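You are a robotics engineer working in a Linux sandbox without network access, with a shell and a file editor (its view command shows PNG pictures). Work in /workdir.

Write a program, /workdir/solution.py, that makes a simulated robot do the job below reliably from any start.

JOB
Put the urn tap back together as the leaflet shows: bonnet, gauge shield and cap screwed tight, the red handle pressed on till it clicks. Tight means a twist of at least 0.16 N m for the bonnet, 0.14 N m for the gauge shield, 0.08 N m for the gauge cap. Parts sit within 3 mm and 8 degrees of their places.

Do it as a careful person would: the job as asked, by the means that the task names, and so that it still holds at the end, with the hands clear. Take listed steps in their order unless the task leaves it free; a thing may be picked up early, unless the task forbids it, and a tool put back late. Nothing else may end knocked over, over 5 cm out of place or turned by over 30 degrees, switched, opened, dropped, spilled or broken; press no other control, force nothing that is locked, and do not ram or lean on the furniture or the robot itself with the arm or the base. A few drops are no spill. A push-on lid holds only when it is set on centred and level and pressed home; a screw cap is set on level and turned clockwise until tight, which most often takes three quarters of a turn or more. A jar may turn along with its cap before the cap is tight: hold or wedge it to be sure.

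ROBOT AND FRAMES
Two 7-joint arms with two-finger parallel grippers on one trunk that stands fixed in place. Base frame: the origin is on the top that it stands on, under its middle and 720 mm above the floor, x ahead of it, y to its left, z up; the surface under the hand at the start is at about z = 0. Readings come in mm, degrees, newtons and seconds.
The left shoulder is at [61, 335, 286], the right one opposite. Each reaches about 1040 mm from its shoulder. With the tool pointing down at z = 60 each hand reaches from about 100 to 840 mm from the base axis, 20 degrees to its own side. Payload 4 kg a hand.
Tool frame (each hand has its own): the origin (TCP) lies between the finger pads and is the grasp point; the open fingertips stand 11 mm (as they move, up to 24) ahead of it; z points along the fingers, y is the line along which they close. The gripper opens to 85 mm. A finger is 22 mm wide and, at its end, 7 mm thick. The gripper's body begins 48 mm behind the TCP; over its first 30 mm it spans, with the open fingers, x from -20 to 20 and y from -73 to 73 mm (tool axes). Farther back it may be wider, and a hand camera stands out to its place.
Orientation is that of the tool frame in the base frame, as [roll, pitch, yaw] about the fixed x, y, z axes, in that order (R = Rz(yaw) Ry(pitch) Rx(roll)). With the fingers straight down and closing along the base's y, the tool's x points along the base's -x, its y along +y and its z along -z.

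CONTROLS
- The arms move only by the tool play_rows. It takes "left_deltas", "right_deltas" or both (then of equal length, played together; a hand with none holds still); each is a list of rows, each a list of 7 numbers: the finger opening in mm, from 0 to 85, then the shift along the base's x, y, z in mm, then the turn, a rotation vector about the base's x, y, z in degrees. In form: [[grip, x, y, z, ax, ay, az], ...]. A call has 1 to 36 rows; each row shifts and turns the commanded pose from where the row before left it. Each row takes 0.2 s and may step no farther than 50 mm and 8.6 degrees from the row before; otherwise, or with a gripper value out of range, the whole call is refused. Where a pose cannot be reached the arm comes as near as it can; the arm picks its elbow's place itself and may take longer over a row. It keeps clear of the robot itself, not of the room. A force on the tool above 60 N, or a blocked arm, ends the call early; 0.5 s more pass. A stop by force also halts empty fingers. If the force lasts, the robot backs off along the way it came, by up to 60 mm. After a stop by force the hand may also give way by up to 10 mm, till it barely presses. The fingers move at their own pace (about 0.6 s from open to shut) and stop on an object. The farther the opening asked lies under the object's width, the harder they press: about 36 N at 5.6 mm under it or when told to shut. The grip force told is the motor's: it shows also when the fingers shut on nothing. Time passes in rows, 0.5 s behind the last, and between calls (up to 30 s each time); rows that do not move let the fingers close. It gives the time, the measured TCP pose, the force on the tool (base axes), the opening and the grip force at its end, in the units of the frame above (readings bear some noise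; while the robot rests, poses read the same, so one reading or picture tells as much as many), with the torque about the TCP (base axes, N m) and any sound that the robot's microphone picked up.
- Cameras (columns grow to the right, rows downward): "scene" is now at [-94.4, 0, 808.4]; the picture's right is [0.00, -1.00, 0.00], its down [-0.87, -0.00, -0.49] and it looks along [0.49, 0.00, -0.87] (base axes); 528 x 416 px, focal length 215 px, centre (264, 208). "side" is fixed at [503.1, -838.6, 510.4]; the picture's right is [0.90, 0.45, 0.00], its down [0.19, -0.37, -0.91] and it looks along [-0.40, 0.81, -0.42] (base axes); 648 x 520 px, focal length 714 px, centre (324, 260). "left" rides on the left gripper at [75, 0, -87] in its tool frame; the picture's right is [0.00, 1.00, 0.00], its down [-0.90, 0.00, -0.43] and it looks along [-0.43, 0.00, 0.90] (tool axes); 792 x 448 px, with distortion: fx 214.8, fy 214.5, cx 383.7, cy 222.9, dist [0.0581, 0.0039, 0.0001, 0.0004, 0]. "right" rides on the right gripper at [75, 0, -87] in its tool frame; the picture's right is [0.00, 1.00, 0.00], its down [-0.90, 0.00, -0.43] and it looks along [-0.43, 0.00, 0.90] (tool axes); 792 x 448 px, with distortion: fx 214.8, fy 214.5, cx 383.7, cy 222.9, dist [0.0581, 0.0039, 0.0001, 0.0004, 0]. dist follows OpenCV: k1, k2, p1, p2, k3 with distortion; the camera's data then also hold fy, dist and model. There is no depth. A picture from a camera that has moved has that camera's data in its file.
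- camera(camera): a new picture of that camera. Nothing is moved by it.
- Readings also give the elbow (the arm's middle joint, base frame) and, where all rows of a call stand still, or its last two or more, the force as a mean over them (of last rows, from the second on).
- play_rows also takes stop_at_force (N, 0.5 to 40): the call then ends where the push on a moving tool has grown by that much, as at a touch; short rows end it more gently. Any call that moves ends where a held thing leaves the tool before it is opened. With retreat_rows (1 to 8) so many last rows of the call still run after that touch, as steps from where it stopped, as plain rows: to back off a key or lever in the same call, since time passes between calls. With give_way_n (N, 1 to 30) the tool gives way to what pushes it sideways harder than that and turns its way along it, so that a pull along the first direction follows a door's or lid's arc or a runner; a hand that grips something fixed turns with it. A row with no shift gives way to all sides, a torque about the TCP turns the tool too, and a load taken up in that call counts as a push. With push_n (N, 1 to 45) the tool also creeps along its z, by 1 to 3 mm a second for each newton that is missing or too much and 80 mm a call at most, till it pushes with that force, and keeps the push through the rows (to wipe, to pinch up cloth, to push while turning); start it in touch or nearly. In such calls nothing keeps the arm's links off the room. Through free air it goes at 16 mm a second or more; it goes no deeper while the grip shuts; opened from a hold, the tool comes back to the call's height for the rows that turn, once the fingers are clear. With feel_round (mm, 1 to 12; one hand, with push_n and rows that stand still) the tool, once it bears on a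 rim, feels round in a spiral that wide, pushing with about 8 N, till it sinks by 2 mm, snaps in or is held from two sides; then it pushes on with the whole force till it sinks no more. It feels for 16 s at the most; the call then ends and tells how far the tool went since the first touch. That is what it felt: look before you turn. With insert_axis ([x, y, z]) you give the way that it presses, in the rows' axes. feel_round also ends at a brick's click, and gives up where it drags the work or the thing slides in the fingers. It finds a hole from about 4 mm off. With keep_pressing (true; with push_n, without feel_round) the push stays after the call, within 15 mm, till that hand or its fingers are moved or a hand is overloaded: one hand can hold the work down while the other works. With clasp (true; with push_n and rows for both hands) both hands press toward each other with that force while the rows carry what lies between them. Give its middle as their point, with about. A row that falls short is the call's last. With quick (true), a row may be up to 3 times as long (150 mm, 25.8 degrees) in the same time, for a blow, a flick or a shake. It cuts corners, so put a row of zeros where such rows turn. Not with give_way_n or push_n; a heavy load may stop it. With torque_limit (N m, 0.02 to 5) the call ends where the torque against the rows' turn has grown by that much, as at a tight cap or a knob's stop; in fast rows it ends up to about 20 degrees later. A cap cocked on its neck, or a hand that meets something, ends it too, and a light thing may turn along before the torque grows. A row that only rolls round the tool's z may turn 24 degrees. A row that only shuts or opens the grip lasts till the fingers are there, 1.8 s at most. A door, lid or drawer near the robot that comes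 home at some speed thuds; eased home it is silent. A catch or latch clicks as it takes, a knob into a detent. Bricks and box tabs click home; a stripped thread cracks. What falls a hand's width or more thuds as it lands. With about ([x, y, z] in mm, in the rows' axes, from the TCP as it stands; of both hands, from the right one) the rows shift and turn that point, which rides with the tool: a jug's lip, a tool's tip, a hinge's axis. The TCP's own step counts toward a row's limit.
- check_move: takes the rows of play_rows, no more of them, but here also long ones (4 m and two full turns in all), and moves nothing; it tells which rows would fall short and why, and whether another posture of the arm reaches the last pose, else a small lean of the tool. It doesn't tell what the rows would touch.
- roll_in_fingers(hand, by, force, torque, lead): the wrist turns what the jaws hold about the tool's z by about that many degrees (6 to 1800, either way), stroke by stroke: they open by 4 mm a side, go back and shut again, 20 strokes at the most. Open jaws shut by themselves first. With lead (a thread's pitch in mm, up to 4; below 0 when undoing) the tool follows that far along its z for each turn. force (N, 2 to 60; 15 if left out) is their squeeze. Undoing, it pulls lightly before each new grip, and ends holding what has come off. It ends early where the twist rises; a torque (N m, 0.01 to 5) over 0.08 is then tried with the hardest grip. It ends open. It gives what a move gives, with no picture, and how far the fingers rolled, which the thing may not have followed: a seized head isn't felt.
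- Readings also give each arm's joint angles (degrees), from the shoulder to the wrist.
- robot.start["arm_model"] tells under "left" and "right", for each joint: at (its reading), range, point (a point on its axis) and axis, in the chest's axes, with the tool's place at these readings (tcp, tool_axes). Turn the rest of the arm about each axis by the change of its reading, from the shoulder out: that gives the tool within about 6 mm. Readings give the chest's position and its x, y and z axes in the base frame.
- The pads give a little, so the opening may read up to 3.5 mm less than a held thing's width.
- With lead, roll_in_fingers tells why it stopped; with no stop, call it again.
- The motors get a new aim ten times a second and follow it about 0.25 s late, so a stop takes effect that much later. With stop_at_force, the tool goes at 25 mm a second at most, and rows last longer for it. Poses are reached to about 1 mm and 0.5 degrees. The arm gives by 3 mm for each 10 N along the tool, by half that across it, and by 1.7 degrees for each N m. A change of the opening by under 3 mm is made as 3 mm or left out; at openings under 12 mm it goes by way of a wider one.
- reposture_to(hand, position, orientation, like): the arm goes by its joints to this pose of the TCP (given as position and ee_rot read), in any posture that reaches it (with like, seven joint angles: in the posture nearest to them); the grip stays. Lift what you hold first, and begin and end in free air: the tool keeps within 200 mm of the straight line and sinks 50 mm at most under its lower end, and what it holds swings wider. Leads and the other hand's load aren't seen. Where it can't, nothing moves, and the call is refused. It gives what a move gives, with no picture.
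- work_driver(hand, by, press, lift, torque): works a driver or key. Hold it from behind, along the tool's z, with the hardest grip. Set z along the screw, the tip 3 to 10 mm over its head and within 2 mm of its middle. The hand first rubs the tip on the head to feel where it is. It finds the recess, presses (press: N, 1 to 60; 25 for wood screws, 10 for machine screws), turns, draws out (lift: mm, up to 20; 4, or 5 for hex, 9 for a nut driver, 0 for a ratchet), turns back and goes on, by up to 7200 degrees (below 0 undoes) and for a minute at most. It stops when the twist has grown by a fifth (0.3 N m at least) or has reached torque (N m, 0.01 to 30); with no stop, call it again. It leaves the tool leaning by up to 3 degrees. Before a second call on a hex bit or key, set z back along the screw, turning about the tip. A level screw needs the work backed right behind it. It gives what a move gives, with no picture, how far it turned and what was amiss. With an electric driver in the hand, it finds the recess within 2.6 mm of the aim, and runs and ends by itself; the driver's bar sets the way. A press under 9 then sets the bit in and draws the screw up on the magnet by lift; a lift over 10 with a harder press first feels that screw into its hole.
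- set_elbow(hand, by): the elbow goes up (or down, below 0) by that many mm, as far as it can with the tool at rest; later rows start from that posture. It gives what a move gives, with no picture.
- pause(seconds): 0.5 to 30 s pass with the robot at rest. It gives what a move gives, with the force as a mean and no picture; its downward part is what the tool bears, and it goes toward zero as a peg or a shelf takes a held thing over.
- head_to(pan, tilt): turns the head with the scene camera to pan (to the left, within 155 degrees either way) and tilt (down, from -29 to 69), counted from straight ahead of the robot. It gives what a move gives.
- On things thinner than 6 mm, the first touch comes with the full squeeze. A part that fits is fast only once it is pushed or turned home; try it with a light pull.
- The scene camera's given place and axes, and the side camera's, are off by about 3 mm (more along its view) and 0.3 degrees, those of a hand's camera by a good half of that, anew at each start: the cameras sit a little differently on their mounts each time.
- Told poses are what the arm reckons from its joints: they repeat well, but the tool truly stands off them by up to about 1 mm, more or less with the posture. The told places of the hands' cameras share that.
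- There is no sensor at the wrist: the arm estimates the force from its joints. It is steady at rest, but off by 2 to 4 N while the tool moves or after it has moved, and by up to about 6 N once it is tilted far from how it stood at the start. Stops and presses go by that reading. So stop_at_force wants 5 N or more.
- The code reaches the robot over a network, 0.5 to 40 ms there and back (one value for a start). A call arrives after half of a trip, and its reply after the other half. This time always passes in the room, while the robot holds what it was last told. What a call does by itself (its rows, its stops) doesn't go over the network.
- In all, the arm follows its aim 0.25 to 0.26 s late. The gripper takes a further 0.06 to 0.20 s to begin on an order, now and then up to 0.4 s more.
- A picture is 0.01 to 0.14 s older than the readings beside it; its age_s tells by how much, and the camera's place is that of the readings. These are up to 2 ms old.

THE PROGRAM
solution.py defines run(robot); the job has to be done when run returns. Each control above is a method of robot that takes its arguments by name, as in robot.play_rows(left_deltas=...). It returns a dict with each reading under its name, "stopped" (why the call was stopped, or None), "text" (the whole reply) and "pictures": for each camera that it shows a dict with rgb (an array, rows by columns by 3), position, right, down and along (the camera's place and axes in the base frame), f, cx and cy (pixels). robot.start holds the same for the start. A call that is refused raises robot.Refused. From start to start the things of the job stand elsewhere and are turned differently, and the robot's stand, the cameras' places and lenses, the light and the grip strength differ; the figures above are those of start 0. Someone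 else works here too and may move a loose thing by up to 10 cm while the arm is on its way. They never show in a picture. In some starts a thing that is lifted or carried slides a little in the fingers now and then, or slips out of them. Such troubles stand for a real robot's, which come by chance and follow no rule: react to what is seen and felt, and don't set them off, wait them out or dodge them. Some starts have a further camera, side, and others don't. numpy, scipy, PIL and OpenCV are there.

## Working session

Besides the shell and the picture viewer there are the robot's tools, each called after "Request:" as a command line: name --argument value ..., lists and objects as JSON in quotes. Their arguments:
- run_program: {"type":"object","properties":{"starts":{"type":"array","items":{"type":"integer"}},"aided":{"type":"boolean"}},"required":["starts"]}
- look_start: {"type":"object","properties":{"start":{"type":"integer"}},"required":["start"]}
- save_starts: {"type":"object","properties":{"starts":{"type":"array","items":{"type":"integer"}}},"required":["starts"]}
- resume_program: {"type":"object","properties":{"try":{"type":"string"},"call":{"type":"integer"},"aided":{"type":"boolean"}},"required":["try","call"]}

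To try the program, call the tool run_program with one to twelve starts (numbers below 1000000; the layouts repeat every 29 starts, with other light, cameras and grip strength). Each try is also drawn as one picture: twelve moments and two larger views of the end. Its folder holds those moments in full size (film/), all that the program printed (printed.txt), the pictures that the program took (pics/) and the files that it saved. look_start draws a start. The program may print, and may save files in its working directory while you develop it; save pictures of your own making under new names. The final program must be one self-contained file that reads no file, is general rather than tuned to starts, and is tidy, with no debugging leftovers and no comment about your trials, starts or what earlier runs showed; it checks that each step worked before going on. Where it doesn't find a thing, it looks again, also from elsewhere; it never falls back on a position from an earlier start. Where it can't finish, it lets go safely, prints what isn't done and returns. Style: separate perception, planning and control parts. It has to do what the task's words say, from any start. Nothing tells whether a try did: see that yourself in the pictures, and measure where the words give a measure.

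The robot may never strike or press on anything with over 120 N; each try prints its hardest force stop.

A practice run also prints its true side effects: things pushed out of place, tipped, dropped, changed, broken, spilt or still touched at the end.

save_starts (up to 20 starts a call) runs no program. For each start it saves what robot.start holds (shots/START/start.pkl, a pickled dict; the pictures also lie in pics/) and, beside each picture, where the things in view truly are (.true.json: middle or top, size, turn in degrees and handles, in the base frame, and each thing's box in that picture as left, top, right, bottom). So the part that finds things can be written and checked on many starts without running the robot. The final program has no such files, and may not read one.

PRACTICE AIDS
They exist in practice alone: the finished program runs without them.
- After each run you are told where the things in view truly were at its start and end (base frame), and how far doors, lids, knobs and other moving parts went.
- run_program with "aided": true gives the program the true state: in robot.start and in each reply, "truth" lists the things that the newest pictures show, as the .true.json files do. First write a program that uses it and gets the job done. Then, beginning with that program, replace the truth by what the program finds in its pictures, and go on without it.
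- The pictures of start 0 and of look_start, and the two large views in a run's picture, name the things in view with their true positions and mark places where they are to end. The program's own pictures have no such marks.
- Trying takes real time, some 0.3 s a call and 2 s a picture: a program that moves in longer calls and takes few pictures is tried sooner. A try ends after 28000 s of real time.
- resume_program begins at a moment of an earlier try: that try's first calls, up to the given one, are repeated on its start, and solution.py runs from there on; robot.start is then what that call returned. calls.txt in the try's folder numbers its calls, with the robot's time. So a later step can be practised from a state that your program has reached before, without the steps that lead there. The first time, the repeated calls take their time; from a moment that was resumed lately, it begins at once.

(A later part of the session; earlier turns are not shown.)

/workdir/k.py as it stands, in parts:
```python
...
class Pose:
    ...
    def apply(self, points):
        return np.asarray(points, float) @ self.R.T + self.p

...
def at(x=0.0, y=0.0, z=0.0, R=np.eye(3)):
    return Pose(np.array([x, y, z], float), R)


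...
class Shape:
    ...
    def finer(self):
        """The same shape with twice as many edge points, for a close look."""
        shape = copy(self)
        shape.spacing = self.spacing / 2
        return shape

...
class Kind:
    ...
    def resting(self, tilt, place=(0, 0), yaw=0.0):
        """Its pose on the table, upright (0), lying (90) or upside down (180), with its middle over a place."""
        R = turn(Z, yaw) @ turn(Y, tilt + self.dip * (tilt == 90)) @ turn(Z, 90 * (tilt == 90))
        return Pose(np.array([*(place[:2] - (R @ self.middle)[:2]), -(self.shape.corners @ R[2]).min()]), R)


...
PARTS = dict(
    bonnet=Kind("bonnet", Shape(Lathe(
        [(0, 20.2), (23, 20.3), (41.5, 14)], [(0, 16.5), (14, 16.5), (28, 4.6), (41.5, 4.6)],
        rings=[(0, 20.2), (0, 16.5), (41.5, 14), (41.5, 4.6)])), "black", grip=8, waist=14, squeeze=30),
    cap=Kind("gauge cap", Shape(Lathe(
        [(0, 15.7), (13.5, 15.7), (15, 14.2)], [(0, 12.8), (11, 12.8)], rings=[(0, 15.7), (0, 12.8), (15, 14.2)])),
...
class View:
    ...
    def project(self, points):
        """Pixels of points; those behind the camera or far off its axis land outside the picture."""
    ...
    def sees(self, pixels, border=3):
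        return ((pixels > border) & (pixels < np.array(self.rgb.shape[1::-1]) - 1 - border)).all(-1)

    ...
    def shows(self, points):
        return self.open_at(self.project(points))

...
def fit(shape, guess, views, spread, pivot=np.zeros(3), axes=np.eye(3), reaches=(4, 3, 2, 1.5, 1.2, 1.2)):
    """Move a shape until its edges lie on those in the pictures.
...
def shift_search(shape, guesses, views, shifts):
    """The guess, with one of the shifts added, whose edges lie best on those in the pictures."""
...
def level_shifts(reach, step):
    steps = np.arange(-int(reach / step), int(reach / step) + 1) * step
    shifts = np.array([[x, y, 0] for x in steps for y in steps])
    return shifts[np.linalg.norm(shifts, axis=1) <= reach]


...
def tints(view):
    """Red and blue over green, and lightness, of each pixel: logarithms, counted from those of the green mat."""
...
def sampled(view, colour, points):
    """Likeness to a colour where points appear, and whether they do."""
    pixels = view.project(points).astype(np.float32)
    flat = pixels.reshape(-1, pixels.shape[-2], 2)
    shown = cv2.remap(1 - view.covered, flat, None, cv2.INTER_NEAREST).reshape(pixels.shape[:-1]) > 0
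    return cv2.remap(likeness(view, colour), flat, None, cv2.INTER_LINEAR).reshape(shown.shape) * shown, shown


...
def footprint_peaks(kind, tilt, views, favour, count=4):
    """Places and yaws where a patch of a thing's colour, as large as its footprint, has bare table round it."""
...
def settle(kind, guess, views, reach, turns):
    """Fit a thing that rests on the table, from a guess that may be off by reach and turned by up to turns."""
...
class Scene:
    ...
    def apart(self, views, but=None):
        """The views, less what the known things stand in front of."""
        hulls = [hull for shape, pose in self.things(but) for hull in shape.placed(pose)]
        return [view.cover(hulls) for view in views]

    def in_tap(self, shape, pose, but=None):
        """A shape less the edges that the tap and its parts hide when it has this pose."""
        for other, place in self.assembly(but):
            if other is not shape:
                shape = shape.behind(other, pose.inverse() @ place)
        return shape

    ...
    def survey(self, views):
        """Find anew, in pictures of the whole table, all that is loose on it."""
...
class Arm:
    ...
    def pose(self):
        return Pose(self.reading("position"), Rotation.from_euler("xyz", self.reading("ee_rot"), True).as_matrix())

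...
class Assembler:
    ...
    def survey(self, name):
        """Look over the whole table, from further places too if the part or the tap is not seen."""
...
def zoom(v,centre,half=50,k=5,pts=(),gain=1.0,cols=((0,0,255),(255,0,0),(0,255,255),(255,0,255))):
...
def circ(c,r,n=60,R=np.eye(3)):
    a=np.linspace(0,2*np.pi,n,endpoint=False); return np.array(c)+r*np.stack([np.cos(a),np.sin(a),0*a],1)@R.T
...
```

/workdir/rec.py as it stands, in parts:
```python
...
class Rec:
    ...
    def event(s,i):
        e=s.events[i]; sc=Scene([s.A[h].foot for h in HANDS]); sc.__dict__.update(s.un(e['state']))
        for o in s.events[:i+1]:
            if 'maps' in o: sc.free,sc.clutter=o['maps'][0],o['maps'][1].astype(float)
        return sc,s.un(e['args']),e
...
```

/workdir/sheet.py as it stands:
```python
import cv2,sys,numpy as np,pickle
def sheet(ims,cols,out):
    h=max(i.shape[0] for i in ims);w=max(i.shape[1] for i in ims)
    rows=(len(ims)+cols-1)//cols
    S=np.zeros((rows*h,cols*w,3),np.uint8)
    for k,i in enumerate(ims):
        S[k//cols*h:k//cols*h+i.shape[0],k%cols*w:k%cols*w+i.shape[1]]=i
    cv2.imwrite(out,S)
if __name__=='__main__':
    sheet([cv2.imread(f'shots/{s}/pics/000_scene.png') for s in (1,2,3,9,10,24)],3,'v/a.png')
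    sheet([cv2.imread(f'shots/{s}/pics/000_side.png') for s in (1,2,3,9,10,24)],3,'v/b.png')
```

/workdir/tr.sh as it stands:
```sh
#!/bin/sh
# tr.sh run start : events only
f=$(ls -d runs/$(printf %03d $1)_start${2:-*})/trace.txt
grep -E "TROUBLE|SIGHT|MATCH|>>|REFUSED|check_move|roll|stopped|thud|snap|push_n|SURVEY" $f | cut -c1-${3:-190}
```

Request:
run_program --starts '[0,7,2,3]' --aided true

```text
start 0: the program ran to its end; ended at 666 s after 390 calls; force stops 0; side effects: none; picture: runs/033_start0/film.png
truly, at the start (base frame, mm): seat cup middle [189.0, -318.0, 11.0], turned 25.0 degrees; valve stem middle [200.0, 214.0, 26.0], turned -23.0 degrees; valve spring middle [101.0, -91.0, 8.0], turned -131.0 degrees; gauge seal middle [194.0, -164.0, 4.0], turned -141.0 degrees; sight tube middle [284.0, 138.0, 54.0], turned -91.0 degrees; bonnet middle [179.0, -99.0, 21.0], turned -130.0 degrees; tap handle middle [218.0, 79.0, 9.0], turned 73.0 degrees; gauge shield middle [403.0, 322.0, 14.0], turned -158.0 degrees; gauge cap middle [247.0, -179.0, 8.0], turned 151.0 degrees; leaflet middle [489.0, -24.0, 133.0], turned -91.0 degrees; wash jet middle [303.0, -375.0, 17.0], turned -91.0 degrees; spacer bush middle [371.0, -367.0, 8.0], turned -91.0 degrees; wash jet middle [258.0, -374.0, 17.0], turned -91.0 degrees; wash jet middle [302.0, -419.0, 17.0], turned -91.0 degrees; wash jet middle [257.0, -418.0, 17.0], turned -91.0 degrees; wash jet middle [213.0, -373.0, 17.0], turned -91.0 degrees
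truly, at the end (base frame, mm): seat cup middle [266.0, 24.0, 69.0], turned 51.0 degrees; valve stem middle [266.0, 24.0, 92.0], turned -40.0 degrees; valve spring middle [266.0, 23.0, 92.0], turned -85.0 degrees; gauge seal middle [265.0, -44.0, 70.0], turned -151.0 degrees; sight tube middle [284.0, 138.0, 54.0], turned -91.0 degrees; bonnet middle [266.0, 24.0, 85.0], turned -161.0 degrees; tap handle middle [266.0, 24.0, 132.0], turned -91.0 degrees; gauge shield middle [403.0, 322.0, 14.0], turned -158.0 degrees; gauge cap middle [247.0, -179.0, 8.0], turned 151.0 degrees; wash arm middle [315.0, -672.0, 13.0], turned -91.0 degrees; folded blue t-shirt middle [195.0, 578.0, 31.0], turned -89.0 degrees; rinse arm middle [387.0, -673.0, 10.0], turned -91.0 degrees; leaflet middle [541.0, -674.0, 133.0], turned -91.0 degrees; folded blue t-shirt middle [196.0, 569.0, 10.0], turned -92.0 degrees; wash jet middle [302.0, -419.0, 17.0], turned -91.0 degrees; wash jet middle [257.0, -418.0, 17.0], turned -91.0 degrees
gauge seal: it does not sit in its place
gauge seal: no hand can get at it
gauge seal: no hand can get at it
gauge seal: no hand can get at it
gauge seal: no hand can get at it
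gauge seal: no hand can get at it
gauge seal: no hand can get at it
gauge seal: no hand can get at it
Not done: gauge seal, sight tube, gauge shield, gauge cap
calls 390 t 666.0 cpu 48

start 7: the program ran to its end; ended at 634 s after 433 calls; force stops 0; side effects: none; picture: runs/033_start7/film.png
truly, at the start (base frame, mm): seat cup middle [141.0, -188.0, 11.0], turned -163.0 degrees; valve stem middle [104.0, -127.0, 26.0], turned 105.0 degrees; valve spring middle [305.0, -290.0, 8.0], turned 43.0 degrees; gauge seal middle [266.0, -320.0, 4.0], turned -133.0 degrees; sight tube middle [291.0, 144.0, 54.0], turned -64.0 degrees; bonnet middle [356.0, 200.0, 21.0], turned 63.0 degrees; tap handle middle [184.0, 133.0, 9.0], turned 179.0 degrees; gauge shield middle [33.0, 173.0, 14.0], turned 110.0 degrees; gauge cap middle [128.0, -266.0, 8.0], turned -104.0 degrees; leaflet middle [454.0, -76.0, 133.0], turned -91.0 degrees; spacer bush middle [336.0, -403.0, 8.0], turned -91.0 degrees; wash jet middle [268.0, -410.0, 17.0], turned -91.0 degrees; wash jet middle [267.0, -454.0, 17.0], turned -91.0 degrees; thrust washer middle [335.0, -468.0, 3.0], turned -91.0 degrees; wash jet middle [223.0, -409.0, 17.0], turned -91.0 degrees; wash jet middle [222.0, -453.0, 17.0], turned -91.0 degrees
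truly, at the end (base frame, mm): seat cup middle [231.0, -12.0, 69.0], turned -149.0 degrees; valve stem middle [230.0, -11.0, 92.0], turned 134.0 degrees; valve spring middle [229.0, -11.0, 92.0], turned 117.0 degrees; gauge seal middle [230.0, -79.0, 70.0], turned -100.0 degrees; sight tube middle [291.0, 144.0, 54.0], turned -64.0 degrees; bonnet middle [230.0, -11.0, 85.0], turned 33.0 degrees; tap handle middle [230.0, -11.0, 132.0], turned -91.0 degrees; gauge shield middle [33.0, 173.0, 14.0], turned 110.0 degrees; gauge cap middle [128.0, -266.0, 8.0], turned -104.0 degrees; leaflet middle [506.0, -710.0, 133.0], turned -91.0 degrees; wash arm middle [280.0, -707.0, 13.0], turned -91.0 degrees; rinse arm middle [352.0, -708.0, 10.0], turned -91.0 degrees; folded blue t-shirt middle [160.0, 542.0, 31.0], turned -89.0 degrees; folded blue t-shirt middle [161.0, 534.0, 10.0], turned -92.0 degrees; wash jet middle [267.0, -454.0, 17.0], turned -91.0 degrees; thrust washer middle [335.0, -468.0, 3.0], turned -91.0 degrees
gauge seal: it does not sit in its place
gauge seal: no hand can get at it
gauge seal: no hand can get at it
gauge seal: no hand can get at it
gauge seal: no hand can get at it
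gauge seal: no hand can get at it
gauge seal: no hand can get at it
gauge seal: no hand can get at it
Not done: gauge seal, sight tube, gauge shield, gauge cap
calls 433 t 634.0 cpu 47

start 2: the program ran to its end; ended at 1315 s after 816 calls; force stops 0; side effects: none; picture: runs/033_start2/film.png
truly, at the start (base frame, mm): seat cup middle [215.0, -286.0, 11.0], turned -13.0 degrees; valve stem middle [50.0, 244.0, 26.0], turned 76.0 degrees; valve spring middle [46.0, -108.0, 8.0], turned 123.0 degrees; gauge seal middle [229.0, -237.0, 4.0], turned 96.0 degrees; sight tube middle [199.0, 159.0, 54.0], turned -61.0 degrees; bonnet middle [96.0, -35.0, 21.0], turned 92.0 degrees; tap handle middle [137.0, 74.0, 9.0], turned 117.0 degrees; gauge shield middle [263.0, 309.0, 14.0], turned -37.0 degrees; gauge cap middle [120.0, -195.0, 8.0], turned 96.0 degrees; leaflet middle [454.0, -76.0, 133.0], turned -92.0 degrees; thrust washer middle [335.0, -468.0, 3.0], turned -91.0 degrees; wash jet middle [267.0, -454.0, 17.0], turned -91.0 degrees; spacer bush middle [336.0, -403.0, 8.0], turned -91.0 degrees; wash jet middle [268.0, -410.0, 17.0], turned -91.0 degrees; leaflet middle [506.0, -710.0, 133.0], turned -91.0 degrees; wash jet middle [222.0, -453.0, 17.0], turned -91.0 degrees
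truly, at the end (base frame, mm): seat cup middle [230.0, -11.0, 69.0], turned 14.0 degrees; valve stem middle [230.0, -11.0, 92.0], turned 91.0 degrees; valve spring middle [229.0, -10.0, 92.0], turned 166.0 degrees; gauge seal middle [229.0, -237.0, 4.0], turned 96.0 degrees; sight tube middle [199.0, 159.0, 54.0], turned -61.0 degrees; bonnet middle [96.0, -35.0, 21.0], turned 92.0 degrees; tap handle middle [137.0, 74.0, 9.0], turned 117.0 degrees; gauge shield middle [263.0, 309.0, 14.0], turned -37.0 degrees; gauge cap middle [120.0, -195.0, 8.0], turned 96.0 degrees; leaflet middle [506.0, -710.0, 133.0], turned -91.0 degrees; wash arm middle [280.0, -707.0, 13.0], turned -91.0 degrees; rinse arm middle [352.0, -708.0, 10.0], turned -91.0 degrees; folded blue t-shirt middle [160.0, 542.0, 31.0], turned -89.0 degrees; folded blue t-shirt middle [161.0, 534.0, 10.0], turned -92.0 degrees; wash jet middle [267.0, -454.0, 17.0], turned -91.0 degrees; thrust washer middle [335.0, -468.0, 3.0], turned -91.0 degrees
bonnet: it is not to be seen
bonnet: it is not to be seen
bonnet: it is not to be seen
bonnet: it is not to be seen
bonnet: it is not to be seen
bonnet: it is not to be seen
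bonnet: it is not to be seen
bonnet: it is not to be seen
Not done: bonnet, tap handle, gauge seal, sight tube, gauge shield, gauge cap
calls 816 t 1314.8 cpu 241

start 3: the program ran to its end; ended at 776 s after 518 calls; force stops 0; side effects: none; picture: runs/033_start3/film.png
truly, at the start (base frame, mm): seat cup middle [171.0, -274.0, 11.0], turned 87.0 degrees; valve stem middle [176.0, 183.0, 26.0], turned -158.0 degrees; valve spring middle [135.0, -222.0, 8.0], turned -135.0 degrees; gauge seal middle [342.0, -315.0, 4.0], turned 152.0 degrees; sight tube middle [254.0, 126.0, 54.0], turned -94.0 degrees; bonnet middle [122.0, 235.0, 21.0], turned -122.0 degrees; tap handle middle [134.0, 112.0, 9.0], turned -129.0 degrees; gauge shield middle [95.0, 51.0, 14.0], turned 140.0 degrees; gauge cap middle [82.0, -142.0, 8.0], turned -160.0 degrees; leaflet middle [453.0, -59.0, 133.0], turned -91.0 degrees; leaflet middle [506.0, -710.0, 133.0], turned -91.0 degrees; thrust washer middle [335.0, -468.0, 3.0], turned -91.0 degrees; wash jet middle [267.0, -454.0, 17.0], turned -91.0 degrees; spacer bush middle [336.0, -403.0, 8.0], turned -91.0 degrees; wash jet middle [268.0, -410.0, 17.0], turned -91.0 degrees; wash jet middle [222.0, -453.0, 17.0], turned -91.0 degrees
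truly, at the end (base frame, mm): seat cup middle [230.0, -12.0, 69.0], turned 90.0 degrees; valve stem middle [230.0, -11.0, 92.0], turned 178.0 degrees; valve spring middle [230.0, -10.0, 92.0], turned -150.0 degrees; gauge seal middle [229.0, -79.0, 70.0], turned 116.0 degrees; sight tube middle [254.0, 126.0, 54.0], turned -94.0 degrees; bonnet middle [230.0, -11.0, 85.0], turned -150.0 degrees; tap handle middle [230.0, -11.0, 132.0], turned -90.0 degrees; gauge shield middle [95.0, 51.0, 14.0], turned 140.0 degrees; gauge cap middle [82.0, -142.0, 8.0], turned -160.0 degrees; leaflet middle [506.0, -710.0, 133.0], turned -91.0 degrees; wash arm middle [280.0, -707.0, 13.0], turned -91.0 degrees; rinse arm middle [352.0, -708.0, 10.0], turned -91.0 degrees; folded blue t-shirt middle [160.0, 542.0, 31.0], turned -89.0 degrees; folded blue t-shirt middle [161.0, 534.0, 10.0], turned -92.0 degrees; wash jet middle [267.0, -454.0, 17.0], turned -91.0 degrees; thrust washer middle [335.0, -468.0, 3.0], turned -91.0 degrees
valve spring: it has slid in the fingers
tap handle: it does not sit in its place
gauge seal: it does not sit in its place
gauge seal: no hand can get at it
gauge seal: no hand can get at it
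gauge seal: no hand can get at it
gauge seal: no hand can get at it
gauge seal: no hand can get at it
gauge seal: no hand can get at it
gauge seal: no hand can get at it
Not done: gauge seal, sight tube, gauge shield, gauge cap
calls 518 t 775.8 cpu 54
```

```bash
cd /workdir && for s in 0 7 3; do echo == $s; sh tr.sh 33 $s 200 | grep -E "MATCH|TROUBLE|FITTED|REFUSED|check_move|roll|push_n" | head -50; done; grep -h TEXT runs/033*/trace.txt | head
```

```text
== 0
 75  122.7 MATCH score 0.73 col 0.67 off [ 0.3 -1.   0.7] | [265.9  22.7  70.1] tilt 1 yaw -91 TRUE [266.0, 24.0, 69.0] tilt 0 (n75)
 75  122.7 E7 SIGHT_FITTED 0.2s cup True | [265.7  23.6  69.4] tilt 0 yaw -91 TRUE [266.0, 24.0, 69.0] tilt 0 (n75)
130  190.6 MATCH score 0.70 col 0.65 off [0.8 0.  0.4] | [265.7  23.6  92.4] tilt 2 yaw -91 TRUE [266.0, 24.0, 92.0] tilt 0 (n130)
130  190.6 E14 SIGHT_FITTED 0.2s stem True | [265.5  23.9  92. ] tilt 0 yaw -91 TRUE [266.0, 24.0, 92.0] tilt 0 (n130)
182  256.5 MATCH score 0.44 col 0.28 off [ 1.6 -2.   1.4] | [267.6  21.7  93.1] tilt 2 yaw -91 TRUE [266.0, 24.0, 92.0] tilt 0 (n182)
182  256.5 E21 SIGHT_FITTED 0.1s spring True | [265.8  23.5  91.7] tilt 0 yaw -91 TRUE [266.0, 24.0, 92.0] tilt 0 (n182)
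215  316.7 l roll  {'by': 400, 'force': 30, 'torque': 0.3, 'lead': 2} -> [265.4  23.2  99.2] F [-0.5  1.5 -0.4] w 60.1 0.1 q [11, 54, -76, 117, 61, 64, 165]   400.0
216  360.4 l roll  {'by': 400, 'force': 30, 'torque': 0.3, 'lead': 2} -> [265.7  23.2  97.6] F [-0.4  1.  -0.1] w 59.8 0.1 q [28, 33, -40, 117, 33, 42, 52]   400.0
217  391.5 l roll  {'by': 400, 'force': 30, 'torque': 0.3, 'lead': 2} -> [265.9  23.1  96.2] F [ 0.2 -0.2  0. ] w 58.7 0.1 q [22, 37, -49, 117, 41, 45, 81] the twist at the wrist rose to the torque as
218  403.4 l roll  {'by': 400, 'force': 30, 'torque': 0.3, 'lead': 2} -> [266.3  23.1  96.2] F [ 0.4 -0.7  0.1] w 58.7 0.0 q [22, 37, -49, 117, 41, 45, 81] the twist at the wrist rose to the torque as
223  406.6 MATCH score 0.82 col 0.64 off [ 0.6 -0.2 -0.6] | [266.1  23.2  85. ] tilt 0 yaw -91 TRUE [266.0, 24.0, 85.0] tilt 0 (n223)
223  406.6 E28 SIGHT_FITTED 0.2s bonnet True | [265.5  23.5  85.5] tilt 0 yaw -91 TRUE [266.0, 24.0, 85.0] tilt 0 (n223)
326  569.9 MATCH score 0.75 col 0.99 off [ 0.4 -0.5 -0.5] | [265.8  23.6 130.3] tilt 1 yaw -92 TRUE [266.0, 24.0, 132.0] tilt 0 (n326)
326  569.9 E43 SIGHT_FITTED 0.2s handle True | [265.5  24.  130.8] tilt 0 yaw -91 TRUE [266.0, 24.0, 132.0] tilt 0 (n326)
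373  632.3 MATCH score 0.37 col 0.35 off [ 0.2  0.1 16.9] | [264.7 -44.7  87.7] tilt 0 yaw -91 TRUE [265.0, -44.0, 70.0] tilt 0 (n373)
373  632.3 E50 SIGHT_FITTED 0.1s seal False | [264.7 -44.7  87.7] tilt 0 yaw -91 TRUE [265.0, -44.0, 70.0] tilt 0 (n373)
373  632.3 !! TROUBLE in inspect it does not sit in its place
373  632.3 !! TROUBLE in assemble it does not sit in its place
375  634.8 !! TROUBLE in assemble no hand can get at it
377  638.1 !! TROUBLE in assemble no hand can get at it
379  641.4 !! TROUBLE in assemble no hand can get at it
381  644.7 !! TROUBLE in assemble no hand can get at it
383  648.1 !! TROUBLE in assemble no hand can get at it
385  651.4 !! TROUBLE in assemble no hand can get at it
387  654.7 !! TROUBLE in assemble no hand can get at it
== 7
  5   11.2 check_move NO right hand would fall short: row 6, 7, 8 (row 6: joint 1 at its end (1 is at the shoulder); short by 19.0 mm and 7.0 degrees; another posture of the arm reaches
 82  120.0 MATCH score 0.61 col 0.60 off [-0.  -0.6  1. ] | [230.1 -11.4  69.9] tilt 1 yaw -91 TRUE [230.0, -11.0, 69.0] tilt 0 (n82)
 82  120.0 E7 SIGHT_FITTED 0.2s cup True | [230.  -11.   68.9] tilt 0 yaw -91 TRUE [230.0, -11.0, 69.0] tilt 0 (n82)
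162  189.3 MATCH score 0.67 col 0.59 off [-0.5  0.6  0.8] | [229.6 -10.7  93. ] tilt 1 yaw -91 TRUE [230.0, -11.0, 92.0] tilt 0 (n162)
162  189.3 E18 SIGHT_FITTED 0.1s stem True | [229.8 -11.2  92.3] tilt 0 yaw -91 TRUE [230.0, -11.0, 92.0] tilt 0 (n162)
212  238.7 MATCH score 0.48 col 0.27 off [-0.9 -0.1  0.8] | [228.9 -11.   92.2] tilt 2 yaw -91 TRUE [229.0, -11.0, 92.0] tilt 0 (n212)
212  238.7 E25 SIGHT_FITTED 0.2s spring True | [229.9 -11.1  91.3] tilt 0 yaw -91 TRUE [229.0, -11.0, 92.0] tilt 0 (n212)
248  326.3 r roll  {'by': 400, 'force': 30, 'torque': 0.3, 'lead': 2} -> [231.7 -10.9 100. ] F [ 0.5  0.6 -0.9] w 60.8 0.0 q [60, 26, -1, 119, -1, 36, -41]   400.0
249  360.7 r roll  {'by': 400, 'force': 30, 'torque': 0.3, 'lead': 2} -> [231.4 -11.3  98.9] F [0.2 0.3 2.2] w 60.8 0.1 q [68, 26, 9, 119, -9, 36, -73]   400.0
250  391.0 r roll  {'by': 400, 'force': 30, 'torque': 0.3, 'lead': 2} -> [231.  -10.6  97.8] F [1.4 0.1 1.1] w 60.4 0.1 q [76, 26, 21, 120, -17, 36, -109] the twist at the wrist rose to the torque ask
251  403.3 r roll  {'by': 400, 'force': 30, 'torque': 0.3, 'lead': 2} -> [231.  -10.6  97.8] F [ 1.6 -0.7  0.9] w 60.0 0.1 q [78, 26, 23, 120, -19, 36, -116] the twist at the wrist rose to the torque 
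256  406.4 MATCH score 0.68 col 0.79 off [-0.5  0.9 -0.5] | [230.6 -10.8  84.6] tilt 0 yaw -91 TRUE [230.0, -11.0, 85.0] tilt 0 (n256)
256  406.4 E32 SIGHT_FITTED 0.2s bonnet True | [231.  -11.6  85.1] tilt 0 yaw -91 TRUE [230.0, -11.0, 85.0] tilt 0 (n256)
363  533.0 MATCH score 0.75 col 0.97 off [-0.1  0.2  1.4] | [230.9 -11.3 132.2] tilt 0 yaw -92 TRUE [230.0, -11.0, 132.0] tilt 0 (n363)
363  533.0 E47 SIGHT_FITTED 0.2s handle True | [230.9 -11.5 130.8] tilt 0 yaw -91 TRUE [230.0, -11.0, 132.0] tilt 0 (n363)
416  599.7 MATCH score 0.57 col 0.38 off [ 0.1  0.5 15.9] | [228.8 -78.   85.5] tilt 2 yaw -91 TRUE [230.0, -79.0, 70.0] tilt 0 (n416)
416  599.7 E54 SIGHT_FITTED 0.1s seal False | [228.8 -78.   85.5] tilt 2 yaw -91 TRUE [230.0, -79.0, 70.0] tilt 0 (n416)
416  599.7 !! TROUBLE in inspect it does not sit in its place
416  599.7 !! TROUBLE in assemble it does not sit in its place
418  602.2 !! TROUBLE in assemble no hand can get at it
420  605.5 !! TROUBLE in assemble no hand can get at it
422  608.8 !! TROUBLE in assemble no hand can get at it
424  612.1 !! TROUBLE in assemble no hand can get at it
426  615.4 !! TROUBLE in assemble no hand can get at it
428  618.6 !! TROUBLE in assemble no hand can get at it
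430  621.9 !! TROUBLE in assemble no hand can get at it
== 3
 95  129.2 MATCH score 0.69 col 0.60 off [-1.2 -0.3  0. ] | [229.  -11.3  69. ] tilt 2 yaw -91 TRUE [230.0, -11.0, 69.0] tilt 0 (n95)
 95  129.2 E7 SIGHT_FITTED 0.2s cup True | [229.9 -11.2  68.9] tilt 0 yaw -91 TRUE [230.0, -11.0, 69.0] tilt 0 (n95)
155  200.1 MATCH score 0.82 col 0.69 off [0.4 0.3 0.6] | [230.5 -11.1  92.2] tilt 1 yaw -91 TRUE [230.0, -11.0, 92.0] tilt 0 (n155)
155  200.1 E14 SIGHT_FITTED 0.2s stem True | [230.4 -11.2  91.6] tilt 0 yaw -91 TRUE [230.0, -11.0, 92.0] tilt 0 (n155)
188  252.2 !! TROUBLE in lower it has slid in the fingers
188  252.2 !! TROUBLE in assemble it has slid in the fingers
260  332.3 MATCH score 0.55 col 0.28 off [-0.6  2.3 -1.7] | [229.4  -8.9  89.7] tilt 1 yaw -91 TRUE [230.0, -10.0, 92.0] tilt 0 (n260)
260  332.3 E30 SIGHT_FITTED 0.1s spring True | [229.9 -11.1  91.4] tilt 0 yaw -91 TRUE [230.0, -10.0, 92.0] tilt 0 (n260)
325  454.6 r roll  {'by': 400, 'force': 30, 'torque': 0.3, 'lead': 2} -> [229.8 -11.3  98.3] F [-2.3 -1.4 -2.9] w 60.7 0.1 q [55, 26, -8, 119, 6, 35, -48]   400.0
326  488.8 r roll  {'by': 400, 'force': 30, 'torque': 0.3, 'lead': 2} -> [230.2 -11.1  96.4] F [-1.8 -2.6 -1.2] w 60.7 0.0 q [65, 26, 4, 120, -4, 34, -79]   400.0
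327  518.8 r roll  {'by': 400, 'force': 30, 'torque': 0.3, 'lead': 2} -> [230.6 -11.5  94.9] F [-1.2 -0.4 -1.5] w 60.7 0.1 q [77, 26, 21, 121, -17, 34, -108] the twist at the wrist rose to the torque 
328  531.0 r roll  {'by': 400, 'force': 30, 'torque': 0.3, 'lead': 2} -> [230.6 -11.4  95.1] F [-0.6 -1.9 -0.3] w 61.2 0.0 q [79, 26, 23, 121, -18, 35, -113] the twist at the wrist rose to the torque 
333  534.2 MATCH score 0.71 col 0.83 off [ 0.3 -0.3 -0. ] | [230.8 -11.   84.9] tilt 1 yaw -91 TRUE [230.0, -11.0, 85.0] tilt 0 (n333)
333  534.2 E43 SIGHT_FITTED 0.2s bonnet True | [230.3 -11.1  85. ] tilt 0 yaw -91 TRUE [230.0, -11.0, 85.0] tilt 0 (n333)
408  628.6 MATCH score 0.70 col 0.93 off [0.2 0.9 4.6] | [230.6 -11.  134.8] tilt 0 yaw -92 TRUE [230.0, -12.0, 132.0] tilt 0 (n408)
408  628.6 E54 SIGHT_FITTED 0.2s handle False | [230.6 -11.  134.8] tilt 0 yaw -92 TRUE [230.0, -12.0, 132.0] tilt 0 (n408)
408  628.6 !! TROUBLE in inspect it does not sit in its place
408  628.6 !! TROUBLE in assemble it does not sit in its place
418  650.2 MATCH score 0.85 col 0.99 off [-0.6 -0.9 -2.9] | [230.3 -11.7 131.9] tilt 1 yaw -90 TRUE [230.0, -12.0, 132.0] tilt 0 (n418)
420  652.3 MATCH score 0.79 col 0.96 off [ 0.   0.4 -0.6] | [230.3 -11.5 131.3] tilt 0 yaw -90 TRUE [230.0, -12.0, 132.0] tilt 0 (n420)
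456  689.6 MATCH score 0.74 col 0.97 off [0.3 0.3 0.4] | [230.4 -10.9 130.9] tilt 0 yaw -91 TRUE [230.0, -11.0, 132.0] tilt 0 (n456)
456  689.6 E61 SIGHT_FITTED 0.2s handle True | [229.8 -11.2 130.5] tilt 0 yaw -91 TRUE [230.0, -11.0, 132.0] tilt 0 (n456)
501  743.3 MATCH score 0.61 col 0.35 off [-0.3  0.2 15.7] | [229.2 -79.   85.9] tilt 1 yaw -90 TRUE [229.0, -79.0, 70.0] tilt 0 (n501)
501  743.3 E68 SIGHT_FITTED 0.1s seal False | [229.2 -79.   85.9] tilt 1 yaw -90 TRUE [229.0, -79.0, 70.0] tilt 0 (n501)
501  743.3 !! TROUBLE in inspect it does not sit in its place
501  743.3 !! TROUBLE in assemble it does not sit in its place
503  745.8 !! TROUBLE in assemble no hand can get at it
505  749.2 !! TROUBLE in assemble no hand can get at it
507  752.6 !! TROUBLE in assemble no hand can get at it
509  756.0 !! TROUBLE in assemble no hand can get at it
511  759.3 !! TROUBLE in assemble no hand can get at it
513  762.7 !! TROUBLE in assemble no hand can get at it
515  766.0 !! TROUBLE in assemble no hand can get at it
```

```bash
cd /workdir && cat dev.py; grep -n "seal" runs/033_start0/trace.txt | head -20
```

```text
import pickle,glob,json,sys,time
from sheet import sheet
np.set_printoptions(precision=2,suppress=True,linewidth=200)
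def tri(obs):
    A=np.zeros((3,3));b=np.zeros(3)
    for v,px in obs:
        d=v.rays([px])[0];M=np.eye(3)-np.outer(d,d);A+=M;b+=M@v.pose.p
    p=np.linalg.solve(A,b)
    return p,[np.linalg.norm(v.project(p)-px).round(1) for v,px in obs]
def loadpic(f):
    d=json.load(open(f[:-4]+'.json')); d['rgb']=cv2.imread(f)[:,:,::-1].copy(); return d
def toolpose(r,h): return Pose(np.array(r[h+'_position'],float), Rotation.from_euler('xyz',r[h+'_ee_rot'],degrees=True).as_matrix())
def zoom(v,centre,half=50,k=5,pts=(),gain=1.0,cols=((0,0,255),(255,0,0),(0,255,255),(255,0,255))):
    c=np.round(v.project(np.array(centre,float)) if len(centre)==3 else centre).astype(int)
    hx,hy=(half,half) if np.isscalar(half) else half
    M=np.array([[k,0,(hx-c[0])*k],[0,k,(hy-c[1])*k]],float)
    im=cv2.warpAffine(cv2.convertScaleAbs(v.rgb[:,:,::-1],alpha=gain),M,(int(2*hx*k),int(2*hy*k)),flags=cv2.INTER_CUBIC)
    for P,col in zip(pts,cols):
        P=np.asarray(P,float)
        if len(P)==0: continue
        for u in (v.project(P) if P.shape[-1]==3 else P).reshape(-1,2):
            u=M@[*u,1]
            if abs(u).max()<5000: cv2.circle(im,(int(u[0]*8),int(u[1]*8)),8,col,-1,cv2.LINE_AA,3)
    return im
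def circ(c,r,n=60,R=np.eye(3)):
    a=np.linspace(0,2*np.pi,n,endpoint=False); return np.array(c)+r*np.stack([np.cos(a),np.sin(a),0*a],1)@R.T
def seg(a,b,n=20): return np.linspace(np.array(a,float),np.array(b,float),n)
def boxpts(lo,hi,n=15):
    c=np.array([[x,y,z] for x in (lo[0],hi[0]) for y in (lo[1],hi[1]) for z in (lo[2],hi[2])],float)
    return np.vstack([seg(c[i],c[j],n) for i in range(8) for j in range(i) if bin(i^j).count('1')==1])
from scipy.optimize import least_squares
MOUNT={'left':Pose(np.array([74.5,0.2,-86.7]),Rotation.from_matrix(np.array([[0,1,0],[-.903,0,-.43],[-.43,0,.903]]).T).as_matrix())}
def delta(v): return Pose(np.array(v[:3],float),Rotation.from_rotvec(np.radians(v[3:6])).as_matrix())
def paramfit(build,x0,views,prior=None,reaches=(5,3,2,1.5,1.5,1.2),verbose=True):
    """build(x,k,eye=None)->(shape,pose,campose); numeric fit with fixed sample topology per round"""
    x=np.array(x0,float)
    def raw(x,k):
        sh,pose,cp=build(x,k); eye=pose.local(cp.p)
        S=[]
        for piece,pp in sh.drawn:
            S.append(rawedges(piece,pp.local(eye),pp))
        p,t=joined(S); return sh,pose,cp,eye,p,t
    for reach in reaches:
        data=[]
        for k,v in enumerate(views):
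            sh,pose,cp,eye,p,t=raw(x,k); v.pose=cp
            keep=~sh.hides(p,eye)&v.sees(v.project(pose.apply(p)))
            u,n=v.normals(pose.apply(p[keep]),t[keep]@pose.R.T)
            o,w=v.nearest_edges(u,n,reach); data.append((keep,u+o[:,None]*n,n,np.sqrt(w/(1+(o/max(reach/3,0.35))**2))))
        def res(y):
            R=[]
            for k,v in enumerate(views):
                sh,pose,cp,eye,p,t=raw(y,k); v.pose=cp; keep,u,n,w=data[k]
                R.append(w*((v.project(pose.apply(p[keep]))-u)*n).sum(1))
            if prior is not None: R.append((y-x0)/np.array(prior)*0.8)
            return np.concatenate(R)
        r=least_squares(res,x,max_nfev=3,method='trf',x_scale='jac'); x=r.x
        res(x)
    if verbose: print('median res',np.median(abs(r.fun)))
    return x,data
def rawedges(piece,eye,pp):
    def ls(a,b,n): 
        return a+(np.arange(n)[:,None]+.5)/n*(b-a),np.tile(unit(b-a),(n,1))
    if isinstance(piece,Block):
        S=[ls(piece.corners[i],piece.corners[i|b],24) for i in range(8) for b in (1,2,4) if not i&b]
    else:
        a=np.linspace(0,2*np.pi,48,endpoint=False)
        S=[(np.column_stack([r*np.cos(a),r*np.sin(a),h+0*a]),np.column_stack([-np.sin(a),np.cos(a),0*a])) for h,r in piece.rings]
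        for (h0,r0),(h1,r1) in zip(piece.outline,piece.outline[1:]):
            if piece.sides and h1-h0>0.01:
                c=(r0+(r1-r0)/(h1-h0)*(eye[2]-h0))/max(np.hypot(*eye[:2]),1e-6)
                for s in (-1,1):
                    out=heading(bearing(eye)+s*np.degrees(np.arccos(np.clip(c,-1,1))))
                    k=1 if abs(c)<1 else 0.5
                    S.append(ls(k*r0*out+h0*Z,k*r1*out+h1*Z,12))
    p,t=joined(S); return pp.apply(p),t@pp.R.T
34:      seal [ 193.2 -164.4    4.2] tilt 0 yaw -0 TRUE [194.0, -164.0, 4.0] tilt 0 (n39)
374:326  569.9 >> assemble =================== seal
382:334  594.8 E44 SIGHT 0.1s seal [ 193.2 -165.1    4.1] tilt 0 yaw -0 TRUE [194.0, -164.0, 4.0] tilt 0 (n334)
385:336  597.1 E45 SIGHT 0.2s seal [ 193.2 -165.1    4.7] tilt 0 yaw -0 TRUE [194.0, -164.0, 4.0] tilt 0 (n336)
396:346  610.5 E46 SIGHT_LOAD 0.1s seal slid 0.0 held [-0.5  0.  28.6] ax [  0.3  -0.  -57.3] | [212.6   9.2 152.1] tilt 0 yaw -0 TRUE [213.0, 10.0, 152.0] tilt 0 (n346)
399:348  612.7 E47 SIGHT_LOAD 0.1s seal slid 0.0 held [-0.5  0.  28.6] ax [  0.3  -0.  -57.3] | [264.2 -43.7 122. ] tilt 0 yaw -0 TRUE [264.0, -43.0, 121.0] tilt 0 (n348)
418:365  626.2 E49 SIGHT_LOAD 0.1s seal slid 0.0 held [-0.5  0.  28.6] ax [  0.3  -0.  -57.3] | [264.7 -44.3  91.1] tilt 0 yaw -0 TRUE [265.0, -44.0, 90.0] tilt 0 (n365)
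428:373  632.3 E50 SIGHT_FITTED 0.1s seal False | [264.7 -44.7  87.7] tilt 0 yaw -91 TRUE [265.0, -44.0, 70.0] tilt 0 (n373)
434:375  634.8 >> assemble =================== seal
439:377  638.1 >> assemble =================== seal
444:379  641.4 >> assemble =================== seal
449:381  644.7 >> assemble =================== seal
454:383  648.1 >> assemble =================== seal
459:385  651.4 >> assemble =================== seal
464:387  654.7 >> assemble =================== seal
```

```bash
cd /workdir && cat > t40.py <<'E'
from rec import *
ims=[]
for s,i in ((0,50),(7,54),(3,68),(3,54)):
    R=Rec(33,s); sc,(step,views),e=R.event(i)
    for v in views:
        home=sc.tap@at(step.x,0,step.home)
        ims.append(zoom(v,sc.tap.apply([step.x,0,90 if step.part=='seal' else 135]),35,5))
        print(s,v.index,(v.pose.p-home.p).round())
cv2.imwrite('v/a.png',np.vstack([np.hstack(ims[:4]),np.hstack(ims[4:8])]))
E
python t40.py
```

```text
0 56 [ 52. -52. 159.]
0 57 [ -1.   1. 189.]
7 59 [ 51. -53. 163.]
7 60 [ -1.   1. 193.]
3 73 [ 39.  65. 161.]
3 74 [  1.  -0. 161.]
3 59 [  2.  74. 188.]
3 60 [  2.  -1. 187.]
```

View /workdir/v/a.png

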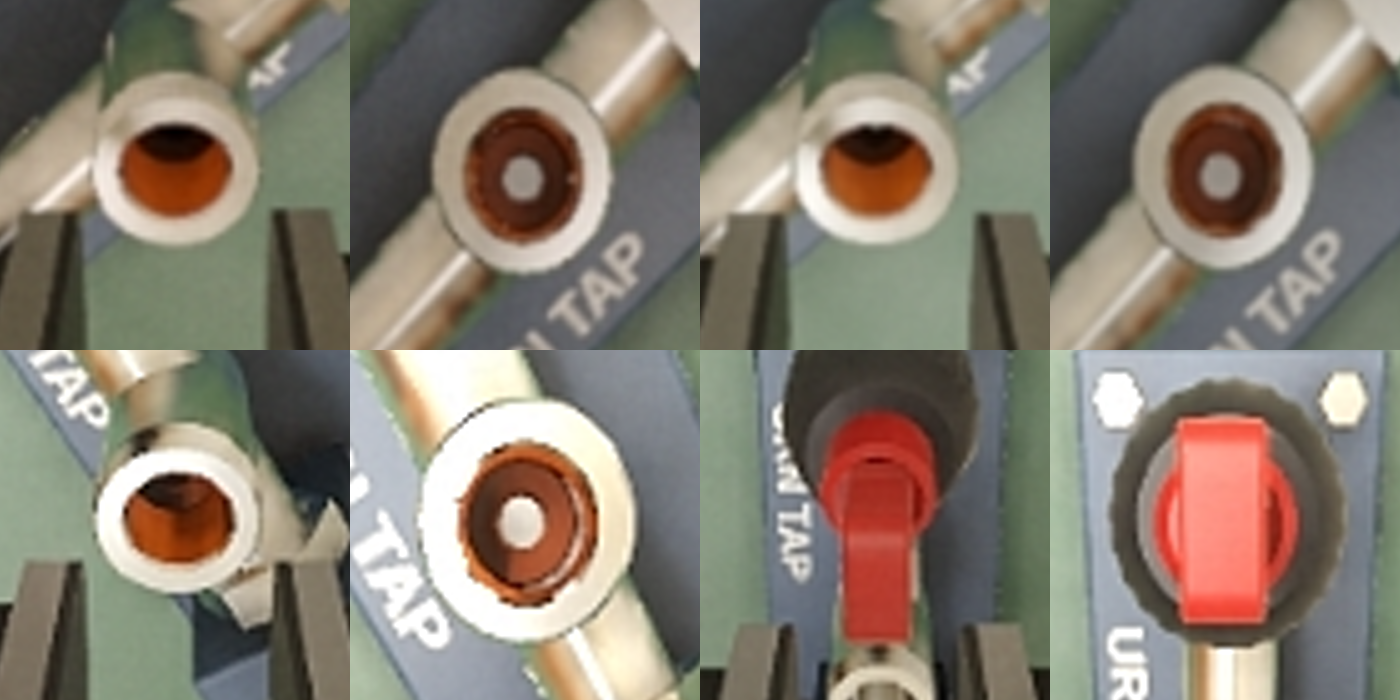

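```bash
cd /workdir && cat > t41.py <<'E'
from rec import *
for s,i in ((0,50),(7,54),(3,68)):
    R=Rec(33,s)
    for j in (i-2,i):
        sc,(step,views),e=R.event(j)
        v=views[-1] if j==i else views[0]
        home=sc.tap@at(step.x,0,step.home); T=tints(v)
        print(s,j,(v.pose.p-home.p).round())
        for r,z in ((0.8,74),(5,74),(7.6,90),(10,90)):
            P=sc.tap.apply(circ([step.x,0,z],r,24)); u=v.project(P).astype(np.float32)[None]
            t=cv2.remap(T,u,None,cv2.INTER_LINEAR)[0]
            print('   r',r,'hue',np.percentile(np.degrees(np.arctan2(t[:,1],t[:,0])),[10,50,90]).round(),'str',np.median(np.hypot(t[:,0],t[:,1])).round(2),'light',np.median(t[:,2]).round(2),'orange',sampled(v,'orange',P)[0].mean().round(2))
        sh=sc.in_tap(PARTS['seal'].shape,home).finer()
        m=fit(sh,shift_search(sh,[home],[v],level_shifts(2,.5)),[v],(1,1,.5,0,0,0),reaches=(1.5,1.2)); print('   fit',m.score,m.edges,m.pose.p-home.p)
E
python t41.py
```

```text
0 48 [ -1.   1. 197.]
   r 0.8 hue [45. 45. 46.] str 0.22 light 0.38 orange 0.0
   r 5 hue [39. 44. 46.] str 0.22 light 0.25 orange 0.0
   r 7.6 hue [10. 21. 30.] str 0.21 light -0.06 orange 0.0
   r 10 hue [28. 41. 53.] str 0.21 light 0.37 orange 0.0
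   fit 0.3805996356967683 203 [-0.19 -0.19  0.03]
0 50 [ -1.   1. 189.]
   r 0.8 hue [42. 43. 43.] str 0.23 light 0.16 orange 0.0
   r 5 hue [-16. -14. -11.] str 0.75 light -1.04 orange 0.0
   r 7.6 hue [-17.  -9.   5.] str 0.5 light -0.4 orange 0.02
   r 10 hue [22. 39. 52.] str 0.21 light 0.36 orange 0.0
   fit 0.5077125848916847 203 [ 0.11  0.34 -0.06]
7 52 [  1.   1. 200.]
   r 0.8 hue [43. 44. 44.] str 0.2 light 0.32 orange 0.0
   r 5 hue [40. 42. 44.] str 0.2 light 0.21 orange 0.0
   r 7.6 hue [20. 28. 33.] str 0.19 light 0.06 orange 0.0
   r 10 hue [29. 39. 48.] str 0.19 light 0.26 orange 0.0
   fit 0.4344929736657362 203 [-0.97  0.48  0.09]
7 54 [ -1.   1. 193.]
   r 0.8 hue [36. 37. 38.] str 0.2 light 0.07 orange 0.0
   r 5 hue [-17. -15. -14.] str 0.74 light -1.09 orange 0.0
   r 7.6 hue [-23. -10.   6.] str 0.41 light -0.39 orange 0.1
   r 10 hue [20. 37. 50.] str 0.19 light 0.29 orange 0.0
   fit 0.5252630523804774 203 [ 0.43  0.24 -0.  ]
3 66 [  0.  -0. 168.]
   r 0.8 hue [39. 42. 43.] str 0.21 light 0.48 orange 0.0
   r 5 hue [-10.  36.  44.] str 0.21 light 0.26 orange 0.0
   r 7.6 hue [-12.  25.  50.] str 0.22 light 0.15 orange 0.0
   r 10 hue [21. 49. 59.] str 0.21 light 0.55 orange 0.0
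   fit 0.2571014829868521 203 [ 1.14 -1.44  0.03]
3 68 [  1.  -0. 161.]
   r 0.8 hue [35. 39. 41.] str 0.22 light 0.31 orange 0.0
   r 5 hue [-16. -14. -12.] str 0.76 light -0.78 orange 0.0
   r 7.6 hue [-25. -16.  13.] str 0.57 light -0.34 orange 0.21
   r 10 hue [21. 58. 59.] str 0.23 light 0.48 orange 0.0
   fit 0.7832512315270936 203 [-0.25  0.71  0.06]
```

```bash
cd /workdir && cat > t42.py <<'E'
from rec import *
R=Rec(33,2)
for i,e in enumerate(R.events):
    if e['what']=='survey': print(i,len(e['args'][0]))
sc,(views,),e=R.event(0)
p=np.array([96,-35,21.])
ims=[zoom(v,p,40,3) for v in views if v.sees(v.project(p))]
print([(v.index,v.shows(p[None])[0],v.pose.p.round()) for v in views if v.sees(v.project(p))])
cv2.imwrite('v/a.png',np.hstack(ims))
sc.survey(views); print(sc.loose.keys())
k=PARTS['bonnet']; V=sc.apart(views)
print([(v.index,v.shows(p[None])[0]) for v in V])
print(footprint_peaks(k,0,V,1.0))
m=settle(k,k.resting(0,p),V,8,0); print(m)
E
python t42.py
```

```text
0 8
28 8
31 8
32 18
33 8
34 18
35 8
36 18
37 8
38 18
39 8
40 18
41 8
42 18
43 8
44 18
45 8
46 18
[(0, np.False_, array([342., 736., 415.])), (1, np.True_, array([398., 387., 385.])), (2, np.False_, array([404., 142., 385.])), (3, np.True_, array([237.,  74., 385.])), (4, np.False_, array([ 347., -735.,  420.])), (5, np.True_, array([ 400., -384.,  389.])), (6, np.True_, array([ 406., -138.,  389.])), (7, np.True_, array([238., -70., 390.]))]
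dict_keys(['bonnet', 'cap', 'cup', 'handle', 'seal', 'stem', 'tube', 'shield', 'spring'])
[(0, np.False_), (1, np.False_), (2, np.False_), (3, np.False_), (4, np.False_), (5, np.False_), (6, np.False_), (7, np.False_)]
[(array([ 337.5, -390. ,    0. ]), 0, np.float32(0.24233803))]
Match(pose=Pose(p=array([ 96., -35.,  -0.]), R=array([[1., 0., 0.],
       [0., 1., 0.],
       [0., 0., 1.]])), score=0.0, edges=0, colour=0.0, footprint=0.0)
```

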